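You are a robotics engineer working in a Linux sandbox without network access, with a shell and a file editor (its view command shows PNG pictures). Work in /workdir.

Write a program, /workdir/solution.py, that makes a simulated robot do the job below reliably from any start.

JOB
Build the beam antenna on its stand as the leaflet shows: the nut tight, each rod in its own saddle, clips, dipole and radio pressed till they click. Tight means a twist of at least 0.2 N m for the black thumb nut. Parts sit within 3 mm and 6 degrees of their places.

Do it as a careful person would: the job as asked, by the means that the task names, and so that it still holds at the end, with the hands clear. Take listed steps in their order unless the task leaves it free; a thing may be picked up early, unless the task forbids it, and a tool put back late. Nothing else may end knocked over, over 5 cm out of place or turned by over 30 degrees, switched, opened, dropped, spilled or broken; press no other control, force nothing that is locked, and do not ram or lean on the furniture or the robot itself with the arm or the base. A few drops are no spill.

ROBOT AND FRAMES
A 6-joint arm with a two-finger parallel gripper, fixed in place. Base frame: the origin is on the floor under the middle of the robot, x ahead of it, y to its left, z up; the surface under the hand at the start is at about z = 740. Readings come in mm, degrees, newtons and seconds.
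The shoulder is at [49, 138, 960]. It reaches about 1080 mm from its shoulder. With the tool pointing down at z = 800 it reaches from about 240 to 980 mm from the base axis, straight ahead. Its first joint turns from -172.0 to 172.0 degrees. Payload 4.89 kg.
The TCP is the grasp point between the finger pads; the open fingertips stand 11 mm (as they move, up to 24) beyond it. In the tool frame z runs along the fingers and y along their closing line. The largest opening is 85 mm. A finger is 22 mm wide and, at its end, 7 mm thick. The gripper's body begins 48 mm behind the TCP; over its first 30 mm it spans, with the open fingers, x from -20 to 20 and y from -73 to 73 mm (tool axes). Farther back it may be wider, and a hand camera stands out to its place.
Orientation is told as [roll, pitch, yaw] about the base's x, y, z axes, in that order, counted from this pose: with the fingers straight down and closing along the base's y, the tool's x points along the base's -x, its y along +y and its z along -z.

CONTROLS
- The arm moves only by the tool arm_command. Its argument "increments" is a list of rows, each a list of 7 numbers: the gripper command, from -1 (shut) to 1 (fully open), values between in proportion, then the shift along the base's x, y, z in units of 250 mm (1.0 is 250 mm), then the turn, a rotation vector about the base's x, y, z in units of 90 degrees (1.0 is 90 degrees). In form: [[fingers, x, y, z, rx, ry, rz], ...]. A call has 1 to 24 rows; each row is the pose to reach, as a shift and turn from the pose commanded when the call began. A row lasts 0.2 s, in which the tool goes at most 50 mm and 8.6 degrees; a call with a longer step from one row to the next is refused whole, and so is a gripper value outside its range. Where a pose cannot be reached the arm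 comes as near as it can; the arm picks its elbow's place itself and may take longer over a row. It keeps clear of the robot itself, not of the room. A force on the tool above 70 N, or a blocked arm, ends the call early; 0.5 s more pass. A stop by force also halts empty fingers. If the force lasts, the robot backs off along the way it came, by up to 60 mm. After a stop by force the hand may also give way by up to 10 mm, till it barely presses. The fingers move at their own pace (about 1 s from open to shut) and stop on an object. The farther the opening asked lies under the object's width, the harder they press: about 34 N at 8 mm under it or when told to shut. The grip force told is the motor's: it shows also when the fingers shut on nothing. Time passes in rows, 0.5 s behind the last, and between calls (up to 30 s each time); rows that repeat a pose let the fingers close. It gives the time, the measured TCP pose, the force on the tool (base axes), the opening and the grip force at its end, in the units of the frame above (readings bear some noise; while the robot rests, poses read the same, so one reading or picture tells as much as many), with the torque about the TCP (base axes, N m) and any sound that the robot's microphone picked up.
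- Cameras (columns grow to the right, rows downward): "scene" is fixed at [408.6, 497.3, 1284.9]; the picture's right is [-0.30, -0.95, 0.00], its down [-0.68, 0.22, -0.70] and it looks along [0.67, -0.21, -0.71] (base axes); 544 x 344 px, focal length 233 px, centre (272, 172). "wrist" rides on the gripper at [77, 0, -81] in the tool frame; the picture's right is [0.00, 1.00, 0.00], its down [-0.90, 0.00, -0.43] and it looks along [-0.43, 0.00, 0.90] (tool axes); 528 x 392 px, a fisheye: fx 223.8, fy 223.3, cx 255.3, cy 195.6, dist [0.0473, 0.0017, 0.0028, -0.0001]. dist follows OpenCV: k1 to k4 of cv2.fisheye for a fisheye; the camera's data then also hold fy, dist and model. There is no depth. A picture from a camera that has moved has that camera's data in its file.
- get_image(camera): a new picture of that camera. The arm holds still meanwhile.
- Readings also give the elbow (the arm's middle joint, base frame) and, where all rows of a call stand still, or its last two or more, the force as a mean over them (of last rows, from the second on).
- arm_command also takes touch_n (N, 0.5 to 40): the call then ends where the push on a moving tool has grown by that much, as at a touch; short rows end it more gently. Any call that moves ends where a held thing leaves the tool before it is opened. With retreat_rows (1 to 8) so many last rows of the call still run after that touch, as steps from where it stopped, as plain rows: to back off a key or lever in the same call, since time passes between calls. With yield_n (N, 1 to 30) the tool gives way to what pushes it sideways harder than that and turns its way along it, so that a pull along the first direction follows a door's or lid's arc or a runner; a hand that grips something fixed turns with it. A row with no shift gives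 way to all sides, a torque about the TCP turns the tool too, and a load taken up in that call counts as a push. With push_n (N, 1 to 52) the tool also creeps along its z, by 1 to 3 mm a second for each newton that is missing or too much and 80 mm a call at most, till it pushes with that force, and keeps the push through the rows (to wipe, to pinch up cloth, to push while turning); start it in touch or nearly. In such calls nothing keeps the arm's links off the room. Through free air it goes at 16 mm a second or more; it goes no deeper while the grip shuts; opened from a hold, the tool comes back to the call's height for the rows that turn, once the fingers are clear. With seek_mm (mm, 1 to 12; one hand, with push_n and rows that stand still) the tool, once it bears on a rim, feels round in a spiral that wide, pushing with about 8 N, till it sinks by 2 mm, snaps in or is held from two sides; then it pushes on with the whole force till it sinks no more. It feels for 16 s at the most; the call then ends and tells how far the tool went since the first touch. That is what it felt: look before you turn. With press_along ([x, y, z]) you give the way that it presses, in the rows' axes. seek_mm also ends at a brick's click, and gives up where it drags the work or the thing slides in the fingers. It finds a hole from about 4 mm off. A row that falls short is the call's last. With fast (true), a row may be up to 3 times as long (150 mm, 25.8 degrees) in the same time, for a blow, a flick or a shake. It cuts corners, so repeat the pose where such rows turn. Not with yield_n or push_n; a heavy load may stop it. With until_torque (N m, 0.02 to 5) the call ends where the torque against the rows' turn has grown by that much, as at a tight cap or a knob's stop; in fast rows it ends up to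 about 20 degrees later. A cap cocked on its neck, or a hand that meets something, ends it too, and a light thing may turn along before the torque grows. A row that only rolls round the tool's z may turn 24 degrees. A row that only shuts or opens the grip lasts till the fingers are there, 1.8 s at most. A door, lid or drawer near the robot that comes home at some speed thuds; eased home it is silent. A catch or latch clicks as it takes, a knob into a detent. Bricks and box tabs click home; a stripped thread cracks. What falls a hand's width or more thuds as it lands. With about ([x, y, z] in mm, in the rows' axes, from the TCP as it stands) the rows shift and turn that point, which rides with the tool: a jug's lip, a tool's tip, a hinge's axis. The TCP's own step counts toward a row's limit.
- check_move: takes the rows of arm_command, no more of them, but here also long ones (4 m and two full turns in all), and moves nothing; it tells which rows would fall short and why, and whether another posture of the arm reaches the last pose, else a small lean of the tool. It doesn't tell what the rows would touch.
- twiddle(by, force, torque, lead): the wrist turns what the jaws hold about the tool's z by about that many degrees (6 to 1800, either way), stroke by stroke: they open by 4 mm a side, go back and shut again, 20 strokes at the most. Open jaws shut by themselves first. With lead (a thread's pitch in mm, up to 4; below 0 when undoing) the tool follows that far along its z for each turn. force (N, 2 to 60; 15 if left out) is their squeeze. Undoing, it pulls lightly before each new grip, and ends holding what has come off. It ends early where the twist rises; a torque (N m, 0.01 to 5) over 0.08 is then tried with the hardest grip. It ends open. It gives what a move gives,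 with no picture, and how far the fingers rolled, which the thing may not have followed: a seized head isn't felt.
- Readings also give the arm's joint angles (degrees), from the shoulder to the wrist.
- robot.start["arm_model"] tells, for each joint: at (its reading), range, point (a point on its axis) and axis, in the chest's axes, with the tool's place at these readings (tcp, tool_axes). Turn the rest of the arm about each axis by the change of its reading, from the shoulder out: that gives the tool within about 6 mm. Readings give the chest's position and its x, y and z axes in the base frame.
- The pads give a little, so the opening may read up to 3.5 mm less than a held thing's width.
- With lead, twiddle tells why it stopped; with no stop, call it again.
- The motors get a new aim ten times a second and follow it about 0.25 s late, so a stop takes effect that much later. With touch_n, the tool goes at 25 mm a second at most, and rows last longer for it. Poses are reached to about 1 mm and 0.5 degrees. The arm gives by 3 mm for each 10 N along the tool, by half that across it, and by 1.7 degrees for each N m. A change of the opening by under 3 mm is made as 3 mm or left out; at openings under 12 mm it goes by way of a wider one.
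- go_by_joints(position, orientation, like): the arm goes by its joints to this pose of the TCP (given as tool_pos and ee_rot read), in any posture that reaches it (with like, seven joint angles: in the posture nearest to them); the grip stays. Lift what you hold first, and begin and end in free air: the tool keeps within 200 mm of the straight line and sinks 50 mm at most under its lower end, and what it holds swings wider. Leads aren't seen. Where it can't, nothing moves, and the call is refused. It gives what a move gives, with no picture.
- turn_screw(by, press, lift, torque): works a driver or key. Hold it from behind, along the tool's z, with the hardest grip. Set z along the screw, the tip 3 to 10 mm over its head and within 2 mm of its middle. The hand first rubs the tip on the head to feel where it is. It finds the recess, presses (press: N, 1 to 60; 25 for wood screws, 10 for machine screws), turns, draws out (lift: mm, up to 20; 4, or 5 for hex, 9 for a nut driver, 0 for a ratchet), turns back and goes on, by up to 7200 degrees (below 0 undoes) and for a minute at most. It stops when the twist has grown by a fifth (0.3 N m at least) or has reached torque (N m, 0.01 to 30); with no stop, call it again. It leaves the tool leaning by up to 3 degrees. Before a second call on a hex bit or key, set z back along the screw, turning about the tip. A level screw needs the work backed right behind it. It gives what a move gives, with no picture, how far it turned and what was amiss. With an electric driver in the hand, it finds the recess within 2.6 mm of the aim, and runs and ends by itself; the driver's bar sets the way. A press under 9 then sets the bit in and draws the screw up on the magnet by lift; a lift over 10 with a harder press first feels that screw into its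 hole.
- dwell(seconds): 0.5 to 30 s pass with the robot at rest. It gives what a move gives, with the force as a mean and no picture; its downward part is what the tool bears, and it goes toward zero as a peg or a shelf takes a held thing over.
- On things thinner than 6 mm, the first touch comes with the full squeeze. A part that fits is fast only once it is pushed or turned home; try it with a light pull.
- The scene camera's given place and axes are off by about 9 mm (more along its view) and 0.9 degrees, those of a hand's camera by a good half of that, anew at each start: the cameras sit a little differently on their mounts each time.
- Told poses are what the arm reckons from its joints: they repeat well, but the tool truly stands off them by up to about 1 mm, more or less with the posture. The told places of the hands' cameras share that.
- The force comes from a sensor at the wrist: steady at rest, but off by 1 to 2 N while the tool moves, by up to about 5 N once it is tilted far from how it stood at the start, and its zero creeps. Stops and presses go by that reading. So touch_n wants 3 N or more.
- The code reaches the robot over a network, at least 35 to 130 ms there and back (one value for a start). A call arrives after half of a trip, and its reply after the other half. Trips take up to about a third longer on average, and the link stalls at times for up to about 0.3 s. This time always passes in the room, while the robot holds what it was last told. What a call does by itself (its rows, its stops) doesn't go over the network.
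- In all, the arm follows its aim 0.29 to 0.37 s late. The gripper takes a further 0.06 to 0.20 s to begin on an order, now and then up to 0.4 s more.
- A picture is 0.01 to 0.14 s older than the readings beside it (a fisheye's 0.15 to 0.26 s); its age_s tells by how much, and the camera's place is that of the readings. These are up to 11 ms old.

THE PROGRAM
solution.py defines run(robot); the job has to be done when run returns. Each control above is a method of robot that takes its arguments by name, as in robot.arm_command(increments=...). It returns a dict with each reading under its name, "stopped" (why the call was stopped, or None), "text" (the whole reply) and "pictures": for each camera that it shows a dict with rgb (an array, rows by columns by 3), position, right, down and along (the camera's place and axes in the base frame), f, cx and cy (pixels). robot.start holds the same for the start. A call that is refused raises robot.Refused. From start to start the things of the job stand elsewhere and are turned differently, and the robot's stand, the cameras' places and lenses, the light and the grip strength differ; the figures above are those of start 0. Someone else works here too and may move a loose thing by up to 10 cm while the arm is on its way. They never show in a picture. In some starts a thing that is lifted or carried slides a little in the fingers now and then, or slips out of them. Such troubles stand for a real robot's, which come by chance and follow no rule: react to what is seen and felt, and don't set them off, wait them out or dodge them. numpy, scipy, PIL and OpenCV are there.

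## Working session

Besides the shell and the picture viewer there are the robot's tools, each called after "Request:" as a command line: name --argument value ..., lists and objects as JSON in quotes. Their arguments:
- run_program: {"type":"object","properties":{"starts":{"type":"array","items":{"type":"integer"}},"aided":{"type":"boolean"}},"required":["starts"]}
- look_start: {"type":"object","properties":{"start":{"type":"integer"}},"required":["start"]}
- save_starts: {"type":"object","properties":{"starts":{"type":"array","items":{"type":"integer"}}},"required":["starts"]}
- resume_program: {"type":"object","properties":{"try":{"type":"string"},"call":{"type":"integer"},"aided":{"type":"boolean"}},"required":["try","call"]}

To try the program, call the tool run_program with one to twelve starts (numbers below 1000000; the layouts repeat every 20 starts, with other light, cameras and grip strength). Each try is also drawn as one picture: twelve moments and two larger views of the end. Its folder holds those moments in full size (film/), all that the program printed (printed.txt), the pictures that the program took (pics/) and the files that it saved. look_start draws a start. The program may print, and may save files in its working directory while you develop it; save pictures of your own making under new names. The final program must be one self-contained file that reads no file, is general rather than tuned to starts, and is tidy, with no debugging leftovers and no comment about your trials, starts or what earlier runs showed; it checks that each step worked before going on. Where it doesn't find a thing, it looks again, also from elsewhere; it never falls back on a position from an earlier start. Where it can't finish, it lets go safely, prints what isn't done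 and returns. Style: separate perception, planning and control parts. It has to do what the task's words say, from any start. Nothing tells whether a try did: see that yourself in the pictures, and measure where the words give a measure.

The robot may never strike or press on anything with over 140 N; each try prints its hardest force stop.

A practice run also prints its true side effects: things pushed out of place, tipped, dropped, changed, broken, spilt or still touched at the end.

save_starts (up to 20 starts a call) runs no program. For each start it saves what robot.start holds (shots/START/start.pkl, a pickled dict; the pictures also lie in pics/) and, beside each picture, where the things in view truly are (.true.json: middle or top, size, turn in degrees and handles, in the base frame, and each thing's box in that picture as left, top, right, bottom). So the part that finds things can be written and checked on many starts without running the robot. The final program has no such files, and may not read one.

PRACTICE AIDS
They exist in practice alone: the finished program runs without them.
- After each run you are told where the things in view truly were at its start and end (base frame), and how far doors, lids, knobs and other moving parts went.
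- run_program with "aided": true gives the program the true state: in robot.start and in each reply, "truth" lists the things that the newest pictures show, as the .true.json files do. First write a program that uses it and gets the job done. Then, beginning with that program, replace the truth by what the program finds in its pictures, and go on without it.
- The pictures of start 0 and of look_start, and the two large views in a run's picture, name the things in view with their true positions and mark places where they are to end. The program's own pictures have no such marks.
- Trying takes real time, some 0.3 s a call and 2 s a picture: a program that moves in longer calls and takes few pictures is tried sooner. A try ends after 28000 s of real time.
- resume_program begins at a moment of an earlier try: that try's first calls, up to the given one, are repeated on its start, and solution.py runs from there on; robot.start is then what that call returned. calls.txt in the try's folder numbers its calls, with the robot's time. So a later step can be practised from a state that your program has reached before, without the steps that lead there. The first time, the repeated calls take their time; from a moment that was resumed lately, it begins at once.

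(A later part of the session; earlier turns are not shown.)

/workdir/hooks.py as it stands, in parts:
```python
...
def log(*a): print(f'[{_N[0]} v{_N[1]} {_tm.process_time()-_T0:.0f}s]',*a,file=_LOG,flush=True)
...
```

```bash
cd /workdir; cat > lg.sh <<'E'
#!/bin/bash
# lg.sh run from to : compact log
cat /workdir/runs/$1*/log.txt | awk -v a=$2 -v b=$3 '{n=substr($1,2)+0; if(n>=a&&n<=b)print}' | grep -v STATE | sed -E "s/; the commanded pose now.*//; s/the force on the tool changed by as much as was asked/TOUCH/; s/arm_com//; s/ [0-9]+s\]/]/; s/ +/ /g; s/\[ /[/g; s/(0\.[0-9]{2})[0-9]+/\1/; s/'//g" | cut -c1-${4:-260}
E
chmod +x lg.sh; grep -n MOUNT runs/012_start0/log.txt | awk '{printf "%s %s; ", $1,$5}'; echo; ./lg.sh 012_start0 60 76; echo ...; ./lg.sh 012_start0 118 150
```

```text
62:[42 boom; 89:[59 nut; 178:[136 red; 204:[153 yellow; 229:[169 green; 254:[185 blue; 279:[201 purple; 304:[217 clip; 337:[237 clip; 370:[257 clip; 404:[278 clip; 437:[298 clip; 471:[319 dipole; 505:[340 radio; 
[60 v15] 1 [669.9 389.7 872. 89.9 0.6] F [0. 0.9 0.8] T [-0.11 0.01 0. ] w 43.7 t 128.4
[61 v15] 14 [590.8 401.6 819.1 30.2 0.28] F [0.2 0.7 0.7] T [-0.08 0.03 0.01] w 43.7 t 131.9
[62 v16] look [591.04 401.6 819.25 30.21 0.24]
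[62 v16] refit nut [591.44 401.2 740.14 30. 0. ] was [590.94 401.14 740.15 30. 0. ]
[63 v16] 4 [590.9 401.7 797. 30.2 0.14] F [0.1 0.1 0.8] T [-0.02 0.02 0. ] w 43.7 t 133.7
[64 v16] 8 {touch_n: 5.0} [591.6 401.1 768.6 30.2 0.28] F [1.2 0.3 0.2] T [-0.04 0.17 0.01] w 43.7 t 136.0
[65 v16] 1 [591.6 401.1 768.8 30.2 0.28] F [0.9 0.4 0.8] T [-0.07 0.13 0.01] w 27.6 t 137.5
[66 v16] 5 {touch_n: 12} [591.5 401.1 784.4 30.2 0.22] F [-0.3 0.9 -0.2] T [-0.11 -0.04 -0.01] w 27.6 t 139.1
[67 v16] 18 [670.1 389.7 858.8 -52.3 0.14] F [0.1 0.8 0.8] T [-0.12 0.02 0. ] w 27.6 t 143.5
[68 v17] look [670.36 389.72 858.66 -52.3 0.13]
[68 v17] held [0.3 -0.15 -0.04 -0.02 -0.88 0. ] 0.98 51
[68 v17] boom [0.27 -0.17 0.02 -0. 0. 0.04] 0.97 168
[69 v17] 4 [670.4 389.5 849.4 -52.3 0.7] F [0.4 -0.3 0.9] T [0.05 0.05 0. ] w 27.6 t 145.3
[70 v17] 7 {touch_n: 4} [670.5 389.3 843.9 -52.3 0.7] F [0.1 1. 0.7] T [-0.14 -0.07 0. ] w 27.6 t 147.1 stopped in row 6: TOUCH
[70 v17] gap 5.16 off [0.04 -0.28]
[71 v17] 4 {push_n: 4.0} [670.5 389.3 843.9 -52.3 0.7] F [-0.2 1. 3.5] T [-0.16 -0.01 0.01] w 27.6 t 148.6
[71 v17] gap 5.16 off [0.04 -0.28]
[71 v17] gap 5.16 off [0.04 -0.28]
[72 v17] 4 {until_torque: 0.08} [669.8 389.6 843.3 -128.2 0.54] F [-2.7 1.6 3.1] T [-0.14 0.07 0.04] w 27.6 t 150.1
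[73 v17] 7 [670.7 389.4 842.5 -52.1 0.92] F [-0.5 1.2 0.7] T [-0.19 0.01 0.01] w 28.1 t 153.3
[74 v17] 4 {until_torque: 0.08} [669.9 389.1 842.3 -128.3 0.82] F [-2.2 1. -0.5] T [-0.04 0.13 0.02] w 28.1 t 155.3
[75 v17] 7 [670.8 389.2 842.8 -52.6 0.73] F [-0.4 -0.2 0. ] T [-0.1 0.08 -0.02] w 26.5 t 158.3
[76 v17] 4 {until_torque: 0.08} [669.5 389.2 842.6 -128.6 0.6] F [-3.6 -2. 0.6] T [-0.11 0.16 0.03] w 26.0 t 160.2
...
[118 v17] 4 {until_torque: 0.08} [670.2 389.8 839. -128.2 0.61] F [-6. -1.4 2. ] T [-0.05 0.24 0.02] w 26.0 t 264.8
[119 v17] 7 [671.3 388.7 838.9 -52.7 1.1] F [-4.4 -2.6 1.3] T [-0.18 0.15 0.02] w 27.6 t 268.1
[120 v17] 4 {until_torque: 0.08} [670.6 390.3 838.8 -128.1 0.36] F [-3.8 -0.6 1.5] T [-0.21 0.17 0.03] w 26.8 t 269.6
[121 v17] 7 [671. 388.6 838.6 -52.2 1.12] F [-3.1 -1. 0.6] T [-0.2 0.21 -0.01] w 28.1 t 273.4
[122 v17] 4 {until_torque: 0.08} [669.5 389. 838. -128.1 0.81] F [-6.8 -4.6 2. ] T [-0.13 0.31 0.03] w 28.1 t 275.2
[123 v17] 7 [671.1 388.6 838.4 -52.3 0.8] F [-3.4 -4.6 1.3] T [-0.21 0.25 -0.01] w 27.6 t 278.5
[124 v17] 4 {until_torque: 0.08} [670.7 390.4 838.2 -128.3 0.6] F [-5.6 -1. 1.9] T [-0.11 0.21 0.02] w 26.0 t 280.4
[125 v17] 7 [670.8 389.2 839.3 -52.4 1. ] F [-3.3 -2. 1.2] T [-0.17 0.16 -0.01] w 27.6 t 283.8
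[126 v17] 4 {until_torque: 0.08} [670.3 390.1 838.9 -128.3 0.8] F [-5.3 -0.3 0.2] T [-0.14 0.2 0.03] w 27.3 t 285.7
[127 v17] 7 [670.7 389.1 839.5 -52.4 0.92] F [-4.4 -3.4 2.3] T [-0.1 0.15 0.02] w 28.1 t 288.6
[128 v17] 4 {until_torque: 0.08} [670.5 390.4 838.9 -128.3 0.76] F [-4.1 1. 0. ] T [-0.03 0.16 0.02] w 26.0 t 290.1
[129 v17] 7 [670.7 389.2 838.8 -52.1 0.91] F [-2.2 -1.3 1. ] T [-0.15 0.14 0.02] w 27.6 t 293.3
[130 v17] 4 {until_torque: 0.08} [670.6 389.2 838.8 -53.4 0.81] F [0.1 0.4 -0.1] T [-0.05 0.12 -0.03] w 27.3 t 294.2 stopped in row 2: the torque grew by the amount asked; the commanded pose is now the measured one
[131 v17] 1 [670.6 389.2 838.9 -53.4 0.81] F [0.8 0.7 -0.4] T [-0.09 0.11 0. ] w 33.5 t 295.4
[132 v17] 3 [670.6 389.2 838.9 -52.4 0.81] F [0.7 0.4 0.7] T [-0.06 0.1 -0.01] w 33.5 t 296.7
[133 v17] twiddle 0 {by: 76.0, lead: 1.0, torque: 0.35} [670.4 388.7 839. -70.1 0.51] F [1. 0.5 -0.2] T [-0.04 0.16 -0.01] w 40.0 t 309.1 fingers rolled: 9.0 strokes: 2 stopped: the twist at the wrist rose to the torque asked for
[134 v17] 1 [670.4 388.7 839. -70.1 0.51] F [1.1 0.7 -0.1] T [-0.08 0.18 0. ] w 35.1 t 310.1
[135 v17] 6 [670.4 388.6 888.6 -70.1 0.51] F [0.9 0.6 -0.5] T [-0.08 0.13 0.01] w 35.1 t 312.0
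[136 v18] look [670.53 388.39 888.62 -70.09 0.56]
[136 v18] placed [-0.41 -0.1 -0.27 0. -0.08 0. ] 0.97 64
[136 v18] boom now [670.19 389.3 794.99 -90.24 0. ]
[136 v18] MOUNT red rod
[137 v18] 1 [670.4 388.6 888.6 -70.1 0.51] F [1. 0.6 -0.4] T [-0.07 0.14 0.01] w 21.3 t 314.1
[138 v18] 20 [653.2 86.3 830.4 37.6 0.3] F [1.2 1. 0.1] T [-0.13 0.19 0.01] w 21.3 t 318.8
[139 v18] 1 [653.1 86.4 830.5 37.6 0.3] F [1.5 0.5 0.1] T [-0.07 0.21 0. ] w 21.3 t 319.7
[140 v19] look [653.03 86.52 830.28 37.56 0.32]
[140 v19] refit red rod [634.32 72.8 759.8 127.63 0. ] was [634.24 72.32 759.75 127.67 0. ]
[141 v19] 4 [653.1 87.2 808.5 37.6 0.22] F [0.2 0.7 0.9] T [-0.1 0.04 0.02] w 21.3 t 321.4
[142 v19] 8 {touch_n: 5.0} [653.3 87.5 780.1 37.6 0.22] F [1.6 0.9 -0.4] T [-0.12 0.23 0.02] w 21.3 t 323.6
[143 v19] 1 [653.3 87.5 779.9 37.6 0.45] F [0.9 0.7 0.3] T [-0.12 0.13 0.03] w 11.7 t 324.9
[144 v19] 4 {touch_n: 12} [653.1 87.3 795.1 37.6 0.36] F [0.8 1. -0.1] T [-0.12 0.12 0. ] w 11.7 t 326.4
[145 v19] 19 [694.4 539.1 859.1 -0.4 0.14] F [0.4 0.3 0.1] T [-0.03 0.05 0.01] w 11.7 t 331.0
[146 v20] look [694.32 539.18 859.08 -0.35 0.2 ]
[146 v20] held [-0.21 0.03 0.65 0.18 0.01 -0.08] 0.99 270
[146 v20] boom [-0.33 0.17 -0.26 0. 0. -0.01] 0.96 171
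[147 v20] 4 [694.8 539.5 849.3 -0.3 0.14] F [0. 0.3 0.5] T [-0.05 0. 0. ] w 11.7 t 332.8
[148 v20] 9 {touch_n: 4} [694.9 539.3 835.4 -0.3 0.4] F [0.9 1.2 0.9] T [-0.17 0.14 0.01] w 11.7 t 335.9 stopped in row 9: TOUCH
[148 v20] gap 0.05 off [-0.03 -0.42]
[149 v20] 4 {push_n: 4.0} [694.9 539.3 835.2 -0.3 0.3] F [0.9 1. 3.1] T [-0.14 0.2 0.01] w 11.7 t 337.3
[149 v20] gap -0.11 off [-0.06 -0.42]
[150 v20] 5 {push_n: 1.5} [694.8 539.3 835.3 -0.3 0.4] F [0.7 0.9 0.8] T [-0.14 0.13 0.02] w 11.7 t 339.0
```

```bash
cd /workdir; ./lg.sh 012_start0 227 237; echo; ./lg.sh 012_start0 329 363; ./lg.sh 012_start0 150 320 | grep -E "placed|held|MOUNT|click|boom"
```

```text
[227 v35] 4 [671.2 539.9 857.5 89.6 0.22] F [0.6 0.3 0.3] T [-0.02 0.09 0.02] w 16.1 t 464.5
[228 v35] 6 {touch_n: 4} [670.9 540.2 848.7 89.6 0.28] F [0.1 0.1 0.9] T [0.01 0.03 0.02] w 16.1 t 466.6 stopped in row 6: TOUCH
[228 v35] gap 0.11 off [-0.31 0.45]
[229 v35] 4 {push_n: 8} [670.9 540.2 848.6 89.6 0.14] F [-1.2 -0.4 7.8] T [-0.07 0.08 0.03] w 16.1 t 468.0
[229 v35] gap 0.01 off [-0.26 0.5 ]
[230 v35] 8 {push_n: 14} [670.9 540.2 848.5 89.6 0.1] F [-3. -1.8 15.3] T [-0.07 0.11 0.03] w 16.1 t 470.3
[230 v35] gap -0.09 off [-0.2 0.5]
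[231 v35] 8 {push_n: 22} [671.1 539.9 847.2 89.6 0.2] F [-6. -1.8 21.3] T [-0.16 0.28 0.02] w 16.1 t 472.6 heard: snap
[231 v35] gap -1.39 off [-0.11 0.25]
[232 v35] 8 {push_n: 30} [671.1 539.8 847.2 89.6 0.1] F [-8. -3.3 30.3] T [-0.18 0.28 0.02] w 16.1 t 474.8
[232 v35] gap -1.39 off [-0.06 0.15]
[233 v35] 8 {push_n: 38} [671.1 539.8 847.2 89.6 0.1] F [-9.2 -4.2 37.7] T [-0.21 0.41 0.01] w 16.1 t 477.1
[233 v35] gap -1.39 off [-0.06 0.15]
[234 v35] 5 {push_n: 1.5} [671.1 539.9 847.3 89.6 0.22] F [0.2 0.6 0.9] T [-0.02 0.05 0.02] w 16.1 t 478.8
[235 v35] 1 [671.1 539.9 847.3 90.1 0.22] F [0.7 -0.4 0.8] T [0.06 0.1 -0.01] w 23.1 t 480.4
[236 v35] 6 [671.5 539.6 897.3 90.1 0.14] F [0.8 -0.2 0. ] T [0.04 0.11 0.01] w 23.1 t 482.3
[237 v36] look [671.27 539.42 897.58 90.13 0.2 ]
[237 v36] placed [-0.58 0.26 -0.04 0. -0.01 -0.3 ] 1.0 51
[237 v36] MOUNT clip

[329 v50] look [671.02 484.47 858.86 -0.2 0.12]
[329 v50] held [-0.19 -0.19 -0.52 1.69 -0.03 0.31] 0.85 260
[329 v50] boom [-0.3 0.16 -0.02 0. 0. -0.02] 0.98 97
[330 v50] 4 [670. 484.4 850.7 -0.7 1.41] F [-0.2 -0.5 -0.4] T [0.09 -0.03 0.02] w 34.1 t 644.0
[331 v50] 7 {touch_n: 4} [670.5 484.3 841.5 -0.7 1.41] F [0.7 0.5 1.6] T [-0.03 0.06 0.01] w 34.1 t 646.2 stopped in row 7: TOUCH
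[331 v50] gap 1.08 off [0.39 -0.4 ]
[332 v50] 4 {push_n: 8} [670.7 484.4 841.2 -0.7 1.41] F [-0.6 -0.3 8.5] T [-0.07 0.12 0. ] w 34.1 t 647.7
[332 v50] gap 0.78 off [0.59 -0.3 ]
[333 v50] 8 {push_n: 14} [670.7 484.8 840.1 -0.61 1.71] F [1.3 -2.3 14.1] T [-0.08 0.32 0.05] w 34.1 t 650.0 heard: snap
[333 v50] gap -0.32 off [0.74 -0.1 ]
[334 v50] 8 {push_n: 22} [670.7 484.8 840.1 -0.61 1.81] F [-0.4 -3.4 21.8] T [-0.16 0.35 0.05] w 34.1 t 652.2
[334 v50] gap -0.31 off [0.79 -0.1 ]
[335 v50] 8 {push_n: 30} [670.6 484.8 840. -0.6 2.1] F [-2.9 -4.8 29.5] T [-0.16 0.26 0.06] w 34.1 t 654.5
[335 v50] gap -0.41 off [0.84 -0.05]
[336 v50] 8 {push_n: 38} [670.7 485. 834.3 -0.4 2.3] F [-3.8 -5.1 33.9] T [-0.19 0.16 0.17] w 34.1 t 656.8
[336 v50] gap -6.11 off [1.04 0.2 ]
[337 v50] 5 {push_n: 1.5} [670.7 485. 834.4 -0.4 2.3] F [3.2 -0.8 0.7] T [0.03 -0.23 0.2 ] w 34.1 t 658.4
[338 v50] 1 [669.8 485.1 834.7 -0.41 1.73] F [1.1 0.2 1.2] T [-0.02 0.16 0. ] w 41.6 t 659.5
[339 v50] 6 [668.5 485.4 884. -0.41 1.73] F [0.4 -0.3 0. ] T [0.06 0.06 -0.01] w 41.6 t 661.4
[340 v51] look [668.73 485.17 883.89 -0.39 1.64]
[340 v51] placed [-0.24 -0.05 0.48 0. 0.11 -0.04] 0.94 269
[340 v51] MOUNT radio
[341 v51] 1 [668.5 485.4 883.9 -0.41 1.73] F [0.4 -0.3 0. ] T [0.07 0.06 -0.02] w 36.4 t 663.3
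[342 v51] 17 [922.7 113.7 851. 0.2 0.3] F [0.8 -0.1 0.2] T [0.03 0.11 0. ] w 36.4 t 667.4
[343 v52] look [922.77 113.61 851.06 0.17 0.33]
[343 v52] refit radio [922.4 114.5 757.19 0. 0. ] was [922.93 114.17 757.22 0. 0. ]
[344 v52] 4 [922. 115.2 829.2 0.2 0.3] F [0.1 -0.1 0.8] T [0.02 0.01 0.02] w 36.4 t 669.0
[345 v52] 8 {touch_n: 5.0} [922.4 114.2 801.4 -0.3 0.3] F [0.8 0.5 0.8] T [-0.05 0.12 0.01] w 36.4 t 671.3
[346 v52] 1 [922.4 114.2 801.5 -0.3 0.3] F [0.9 0.6 1.2] T [-0.05 0.11 0. ] w 20.0 t 672.6
[347 v52] 4 {touch_n: 12} [922.1 114.3 817.6 -0.3 0.3] F [0.3 -0.1 -0.4] T [0.03 0.05 -0.01] w 20.0 t 674.0
[348 v52] 19 [669.9 484.1 897.1 29.7 0. ] F [0.2 0.5 -0.4] T [-0.04 0.02 0.01] w 20.0 t 678.6
[349 v53] look [669.88 483.84 897.14 29.73 0.05]
[349 v53] held [5.76 -0.25 3.16 -0.05 -13.48 0. ] 0.75 42
[349 v53] boom [0.28 -0. -0.14 0. -0. 0.08] 1.0 101
[350 v53] 5 [673.8 486.1 885.3 29.75 13.4 ] F [0. 1.2 1.1] T [-0.15 -0.06 0.04] w 20.0 t 680.7
[351 v53] 8 {touch_n: 4} [673.7 486. 884.9 29.75 13.4 ] F [0.3 1.1 1.4] T [-0.14 -0.02 0.02] w 20.0 t 682.0 stopped in row 3: TOUCH
[351 v53] gap 11.69 off [-0.11 -0.07]
[352 v53] 4 {push_n: 8} [673.8 486. 884.9 29.75 13.5 ] F [-0.6 0.3 7. ] T [-0.15 0.11 0.02] w 20.0 t 683.4
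[352 v53] gap 11.7 off [-0.07 -0.1 ]
[353 v53] 6 {push_n: 8, seek_mm: 3} [668. 486.2 877.1 30.28 13.41] F [0.6 0.9 2.5] T [-0.09 -0.01 0.03] w 20.0 t 694.8 the tool went since the first touch: [-5.9, 0.2, -7.6] stopped in row 6: it sank and bears again, or is held from two sides; the commanded po
[353 v53] gap 3.89 off [-5.89 0.28]
[354 v53] 8 {push_n: 14} [668.1 486.3 877.1 30.28 13.51] F [-1.7 -0.5 14.3] T [-0.16 0.16 0.01] w 20.0 t 697.0
[354 v53] gap 3.9 off [-5.86 0.35]
[355 v53] 8 {push_n: 22} [668.5 486.9 877.1 30.36 13.41] F [-1.4 -0.3 21.6] T [-0.17 0.21 0.01] w 20.0 t 699.3
[355 v53] gap 3.89 off [-5.43 1.04]
[356 v53] 8 {push_n: 30} [671.3 488.5 873.1 30.27 12.81] F [4.6 2.8 27.8] T [-0.05 0.17 -0.02] w 20.0 t 701.5
[356 v53] gap -0.15 off [-2.26 2.87]
[357 v53] 8 {push_n: 38} [667.5 486. 857.5 30.15 13.6 ] F [-11.1 -5.5 36.5] T [-0.37 0.19 -0.07] w 19.5 t 703.8
[357 v53] gap -15.69 off [-6.42 -0.16]
[358 v53] 5 {push_n: 1.5} [667.6 486.3 857.9 30.24 13.52] F [-2.9 0.8 1.9] T [-0.02 0.03 -0.01] w 19.5 t 705.5
[359 v53] 1 [667.9 486.3 857.9 30.24 13.52] F [0.6 0.3 0.9] T [-0.03 0.04 0. ] w 26.8 t 706.5
[360 v53] 6 [678.2 491.9 907.1 30.24 13.52] F [0.1 0.3 0.6] T [-0.03 -0.03 -0.01] w 26.8 t 708.4
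[361 v54] look [678.2 491.62 906.9 30.3 13.56]
[361 v54] placed [-0.18 0.18 -0.02 -0. -0.03 0. ] 0.00 21
[362 v54] 11 [670.6 390.2 1050.1 -0.1 0.22] F [-0.1 0.9 0.1] T [-0.12 -0.02 -0.01] w 26.8 t 711.5
[363 v55] look [670.72 390.27 1049.86 -0.09 0.18]
[153 v21] placed [-0.1 0.33 -0.31 0. -0. -0.17] 1.0 207
[153 v21] MOUNT yellow rod
[162 v23] held [-0.18 0.11 0.78 0.33 0.01 -0.14] 0.99 237
[162 v23] boom [-0.31 -0.03 -0.07 -0. 0. -0.01] 0.96 365
[169 v24] placed [-0.07 0.16 -0.54 0. 0. 0.03] 1.0 178
[169 v24] MOUNT green rod
[178 v26] held [-0.21 -0.01 0.83 0.11 0.01 -0.3 ] 0.98 221
[178 v26] boom [-0.42 -0.02 -0. 0. 0. 0.01] 0.88 357
[185 v27] placed [-0.17 -0.37 -0.3 0. 0. 0.34] 0.99 172
[185 v27] MOUNT blue rod
[194 v29] held [-0.2 0.65 0.77 0.6 0.01 -0.4 ] 0.97 211
[194 v29] boom [-0.06 0.3 -0.06 0. 0. -0.02] 0.93 269
[201 v30] placed [-0.03 -0.25 -0.22 0. 0. 0.4 ] 0.99 160
[201 v30] MOUNT purple rod
[210 v32] held [-0.17 0.33 0.35 -0.65 0.01 0.36] 0.93 125
[210 v32] boom [-0.28 -0.09 0.15 0. 0. 0.07] 0.96 109
[217 v33] placed [-0. -0.48 -0.94 0. 0. -0.21] 1.0 134
[217 v33] MOUNT clip
[226 v35] held [0.08 0.11 -0.06 0.02 -0.14 -0.07] 0.67 31
[226 v35] boom [-0.36 0.2 -0.1 -0. -0. 0.01] 0.70 86
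[237 v36] placed [-0.58 0.26 -0.04 0. -0.01 -0.3 ] 1.0 51
[237 v36] MOUNT clip
[246 v38] held [-0.17 0.01 -0.17 0. -0.02 -0.02] 0.97 30
[246 v38] boom [-0.49 0.16 0.23 -0. 0. 0.01] 0.81 155
[257 v39] placed [-0.99 0.2 -0.1 -0. -0.05 -0.05] 1.0 53
[257 v39] MOUNT clip
[267 v41] held [-0.01 -0.25 -0.09 -0.12 0. 0.01] 1.0 42
[267 v41] boom [-0.32 0.33 0.18 0. 0. -0.04] 0.95 203
[278 v42] placed [-0.1 0.48 -0.44 0. -0.05 0.14] 0.97 46
[278 v42] MOUNT clip
[287 v44] held [-0.02 -0.28 -0.08 -0.15 -0. -0. ] 0.97 41
[287 v44] boom [-0.2 0.11 0.23 -0. 0. -0.04] 0.94 160
[298 v45] placed [0.15 0.51 -0.5 -0. -0.11 0.31] 1.0 46
[298 v45] MOUNT clip
[308 v47] held [0.32 -0.1 -0.02 -0.01 0.21 0.03] 0.82 26
[308 v47] boom [-0.98 0.11 0.03 0. -0. 0.02] 0.93 26
[319 v48] placed [-1.21 0.15 -0.13 0. 0. 0.12] 1.0 51
[319 v48] MOUNT dipole
```

```bash
cd /workdir && ls && wc -l src/*.py && cat build.sh hooks.py res.sh lg.sh show.sh dev.py
```

```text
build.sh
dev.py
hooks.py
lg.sh
lib0.py
mont.py
pics
res.sh
runs
shots
show.sh
solution.py
src
start0
tmp
   13 src/00_head.py
  195 src/10_geometry.py
   98 src/20_shapes.py
  238 src/30_camera.py
  148 src/40_finder.py
   50 src/42_calibrate.py
  138 src/44_scene.py
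   64 src/50_reach.py
  165 src/52_planner.py
   80 src/60_arm.py
  204 src/70_job.py
 1393 total
#!/bin/bash
# build.sh [devfile...] : concatenates src into solution.py; dev files are appended
cd /workdir; cat src/[0-9]*.py > solution.py
if [ $# -gt 0 ]; then cat hooks.py "$@" >> solution.py; fi
python3 -c "import ast;ast.parse(open('solution.py').read())" && wc -l solution.py

# ---- dev hooks ----
import pickle as _pk, time as _tm, sys as _sys
np.set_printoptions(suppress=True,linewidth=200,precision=2)
_LOG=open('log.txt','w') if __name__!='dev' else _sys.stdout
_N=[0,0]; _T0=_tm.process_time()
def log(*a): print(f'[{_N[0]} v{_N[1]} {_tm.process_time()-_T0:.0f}s]',*a,file=_LOG,flush=True)
def P(pose): return np.r_[pose[:3,3],yaw_of(pose),angle_between(pose[:3,2],UP)].round(2)
def H(pose): return np.r_[pose[:3,3],heading(pose),angle_between(pose[:3,2],-UP)].round(2)
class _Spy:
    def __init__(s,r): s.r=r; s.start=r.start; s.Refused=r.Refused
    def __getattr__(s,n):
        def f(**k):
            r=getattr(s.r,n)(**k); _N[0]+=1
            if n=='get_image': s.img=r; return r
            k2={a:b for a,b in k.items() if a not in('increments','press_along')}
            extra=[l for l in r['text'].split('\n') if not l.startswith(('time','tool_pos','ee_rot','contact_f','torque','width','gripper_f','joint','elbow','chest','mean force'))]
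            if 'tool_pos' in r: log('   ',n[:7],len(k.get('increments',[])),k2 or '',H(tool_pose(r)),'F',np.array(r['contact_force']),'T',np.array(r['torque']),'w',r['width'],'t',r['time'],*extra)
            else: log(n,r['text'])
            return r
        return f
_ai=Arm.__init__
def _init(s,robot,mount): _ai(s,_Spy(robot),mount)
Arm.__init__=_init
_al=Arm.look
def _look(s):
    v=_al(s); _N[1]+=1; v.n=_N[1]
    _pk.dump(dict(pic=s.robot.img['pictures']['wrist'],tool=v.tool,opening=s.opening,error=s.mount.error.copy(),truth=s.robot.img.get('truth')),open(f'v{_N[1]:03d}.pkl','wb'))
    log('   look',H(v.tool)); return v
Arm.look=_look
import base64 as _b64, zlib as _zl
def save_state(b):
    sc=b.scene
    d=dict(error=b.arm.mount.error,told=b.arm.mount._told,stand=sc.stand,parts=[(p.pose,p.mounted) for p in sc.parts],fix={k:v[1] for k,v in sc.fixtures.items()},
           part=None if b.part is None else sc.parts.index(b.part),held=b.held,fingers=b.arm.asked_opening,aim=b.arm.aim)
    open(f'state_{_N[0]}.txt','w').write(_b64.b64encode(_zl.compress(_pk.dumps(d))).decode()); log('STATE',_N[0])
def load_state(b,txt,n=0):
    d=_pk.loads(_zl.decompress(_b64.b64decode(txt))); sc=b.scene; _N[0]=n
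    b.arm.mount.error=d['error']; b.arm.mount._told=d['told']; sc.stand=d['stand']
    for p,(q,m) in zip(sc.parts,d['parts']): p.pose,p.mounted=q,m
    sc.fixtures={k:({'rest':ROD_REST,'holder':HOLDER}[k],v) for k,v in d['fix'].items()}
    b.part=None if d['part'] is None else sc.parts[d['part']]; b.held=d['held']; b.arm.asked_opening=d['fingers']; b.arm.aim=d['aim']
#!/bin/bash
# res.sh run call devfile : build for resume_program; devfile uses resumed(robot)
cd /workdir; cat > tmp/_state.py <<F
def resumed(robot):
    b=Builder(robot); load_state(b,"$(cat runs/$1*/state_$2.txt)",$2); return b
F
./build.sh tmp/_state.py $3
#!/bin/bash
# lg.sh run from to : compact log
cat /workdir/runs/$1*/log.txt | awk -v a=$2 -v b=$3 '{n=substr($1,2)+0; if(n>=a&&n<=b)print}' | grep -v STATE | sed -E "s/; the commanded pose now.*//; s/the force on the tool changed by as much as was asked/TOUCH/; s/arm_com//; s/ [0-9]+s\]/]/; s/ +/ /g; s/\[ /[/g; s/(0\.[0-9]{2})[0-9]+/\1/; s/'//g" | cut -c1-${4:-260}
#!/bin/bash
cd /workdir; OMP_NUM_THREADS=1 python3 -c "exec(open('dev.py').read()); $1"
import pickle,sys,glob,os
for f in sorted(glob.glob('/workdir/src/[0-9]*.py')): exec(compile(open(f).read(),f,'exec'))
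R0=np.diag([-1.,1,-1])
def tp(r):
    T=shift(*r['tool_pos']); T[:3,:3]=Rotation.from_euler('xyz',r['ee_rot'],degrees=True).as_matrix()@R0; return T
def overlay(view,items,scale=3,box=None,gam=.6,edges=True):
    im=(255*np.clip(view.rgb/255,0,1)**gam).astype(np.uint8)[:,:,::-1]
    outs=[Outline(view,s,p,2) for s,p in items]; outs=[o for o in outs if o.count]
    if box is None:
        px=np.vstack([o.pixels for o in outs]) if outs else np.array([[100,100],[400,300]]); lo=np.maximum(px.min(0)-10,0).astype(int); hi=(px.max(0)+10).astype(int); box=(*lo,*hi)
    im=cv2.resize(im[box[1]:box[3],box[0]:box[2]],None,fx=scale,fy=scale,interpolation=cv2.INTER_CUBIC)
    for o in outs:
        f,s=o.edges(1.5)
        for p,ff,ss in zip(o.pixels,f,s):
            q=((p-box[:2]+.5)*scale-.5)
            cv2.circle(im,(int(round(q[0])),int(round(q[1]))),1,(0,255,0) if ss>.5 and abs(ff)<.9 else (0,0,255),-1)
    return im
def tile(ims,width=1700,name='/workdir/tmp/a.png'):
    rows=[];row=[];w=0
    for im in ims:
        if row and w+im.shape[1]>width: rows.append(row);row=[];w=0
        row.append(im);w+=im.shape[1]+3
    rows.append(row); out=np.zeros((sum(max(i.shape[0] for i in r)+3 for r in rows),max(sum(i.shape[1]+3 for i in r) for r in rows),3),np.uint8); y=0
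    for r in rows:
        x=0
        for im in r: out[y:y+im.shape[0],x:x+im.shape[1]]=im; x+=im.shape[1]+3
        y+=max(i.shape[0] for i in r)+3
    cv2.imwrite(name,out)
def fitdims(views,build,dims,free,pose,freedom,mount=False,iters=8):
    dims=dict(dims)
    for it in range(iters):
        reach=3 if it<3 else 1.5
        A=[];F=[];S=[]
        sol=build(dims)
        for v in views:
            o=Outline(v,sol,pose,reach)
            if not o.count: continue
            f,s=o.edges(reach)
            own=np.argmin([np.abs(x.gap(o.points))+(0 if x.look else 9)+(o.looks!=x.look)*5 for x in sol],0)
            cols=[];base=o.points.copy()
            for k in free:
                d2=dict(dims);d2[k]+=.05;s2=build(d2);P=base.copy()
                for i,(a,b) in enumerate(zip(sol,s2)):
                    m=own==i
                    if m.any(): P[m]=apply(b.pose,apply(inverse(a.pose),base[m])*(b.half+1e-9)/(a.half+1e-9))
                o.points=P; cols.append(o.across(pose)/.05); o.points=base
            A.append(np.c_[o.slopes(pose),o.mount_slopes(pose),np.ones(o.count),np.array(cols).T.reshape(o.count,-1)]);F.append(f);S.append(s)
        A=np.vstack(A);F=np.hstack(F);S=np.hstack(S)
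        pr=1/np.r_[np.maximum(freedom,1e-3),[10 if mount else 1e-3]*6,.3,[2]*len(free)]**2; st=np.zeros(A.shape[1])
        for _ in range(5):
            w=edge_weights(F-A@st,S,reach/2)/.5**2; H=(A.T*w)@A+np.diag(pr); st=np.linalg.solve(H,(A.T*w)@F)
        pose=pose@twist(st[:6]); views[0].mount.error=views[0].mount.error+st[6:12]
        for k,x in zip(free,st[13:]): dims[k]+=x
    sd=np.sqrt(np.diag(np.linalg.inv(H))); r=(F-A@st)[S>.5]
    print('pose',untwist(pose).round(2),'mount',views[0].mount.error.round(2),sd[6:12].round(2) if mount else '','bias %.2f'%st[12],'mad %.2f'%np.median(abs(r)),len(r),len(F))
    print('  ',' '.join(f'{k}={dims[k]:.2f}({s:.2f})' for k,s in zip(free,sd[13:])))
    return dims,pose
NAMES={'boom':'antenna boom','nut':'black thumb nut','clip':'orange rod clip','dipole':'white dipole block','radio':'teal link radio','leaflet':'leaflet','stand':'x',**{c+' rod':c+' antenna rod' for c in RODS}}
np.set_printoptions(suppress=True,linewidth=200,precision=2)
def LV(run,n,mount=None):
    d=pickle.load(open(glob.glob(f'/workdir/runs/{run}*/v{n:03d}.pkl')[0],'rb'))
    m=Mount(); m.error=d['error']; v=View(d['pic'],m,d['tool'],d['opening']); v.truth=d['truth']
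    if mount is not None: v.mount=mount
    return v
def P(pose): return np.r_[pose[:3,3],yaw_of(pose),angle_between(pose[:3,2],UP)].round(2)
def H(pose): return np.r_[pose[:3,3],heading(pose),angle_between(pose[:3,2],-UP)].round(2)
def show(run,ns,box=(150,130,370,330),scale=2.5,gam=.7):
    ims=[]
    for n in ns:
        v=LV(run,n); im=(255*np.clip(v.rgb/255,0,1)**gam).astype(np.uint8)[box[1]:box[3],box[0]:box[2],::-1]
        im=cv2.resize(im,None,fx=scale,fy=scale,interpolation=cv2.INTER_CUBIC); cv2.putText(im,str(n),(3,18),0,.7,(0,255,255),2); ims.append(im)
    tile(ims)
```

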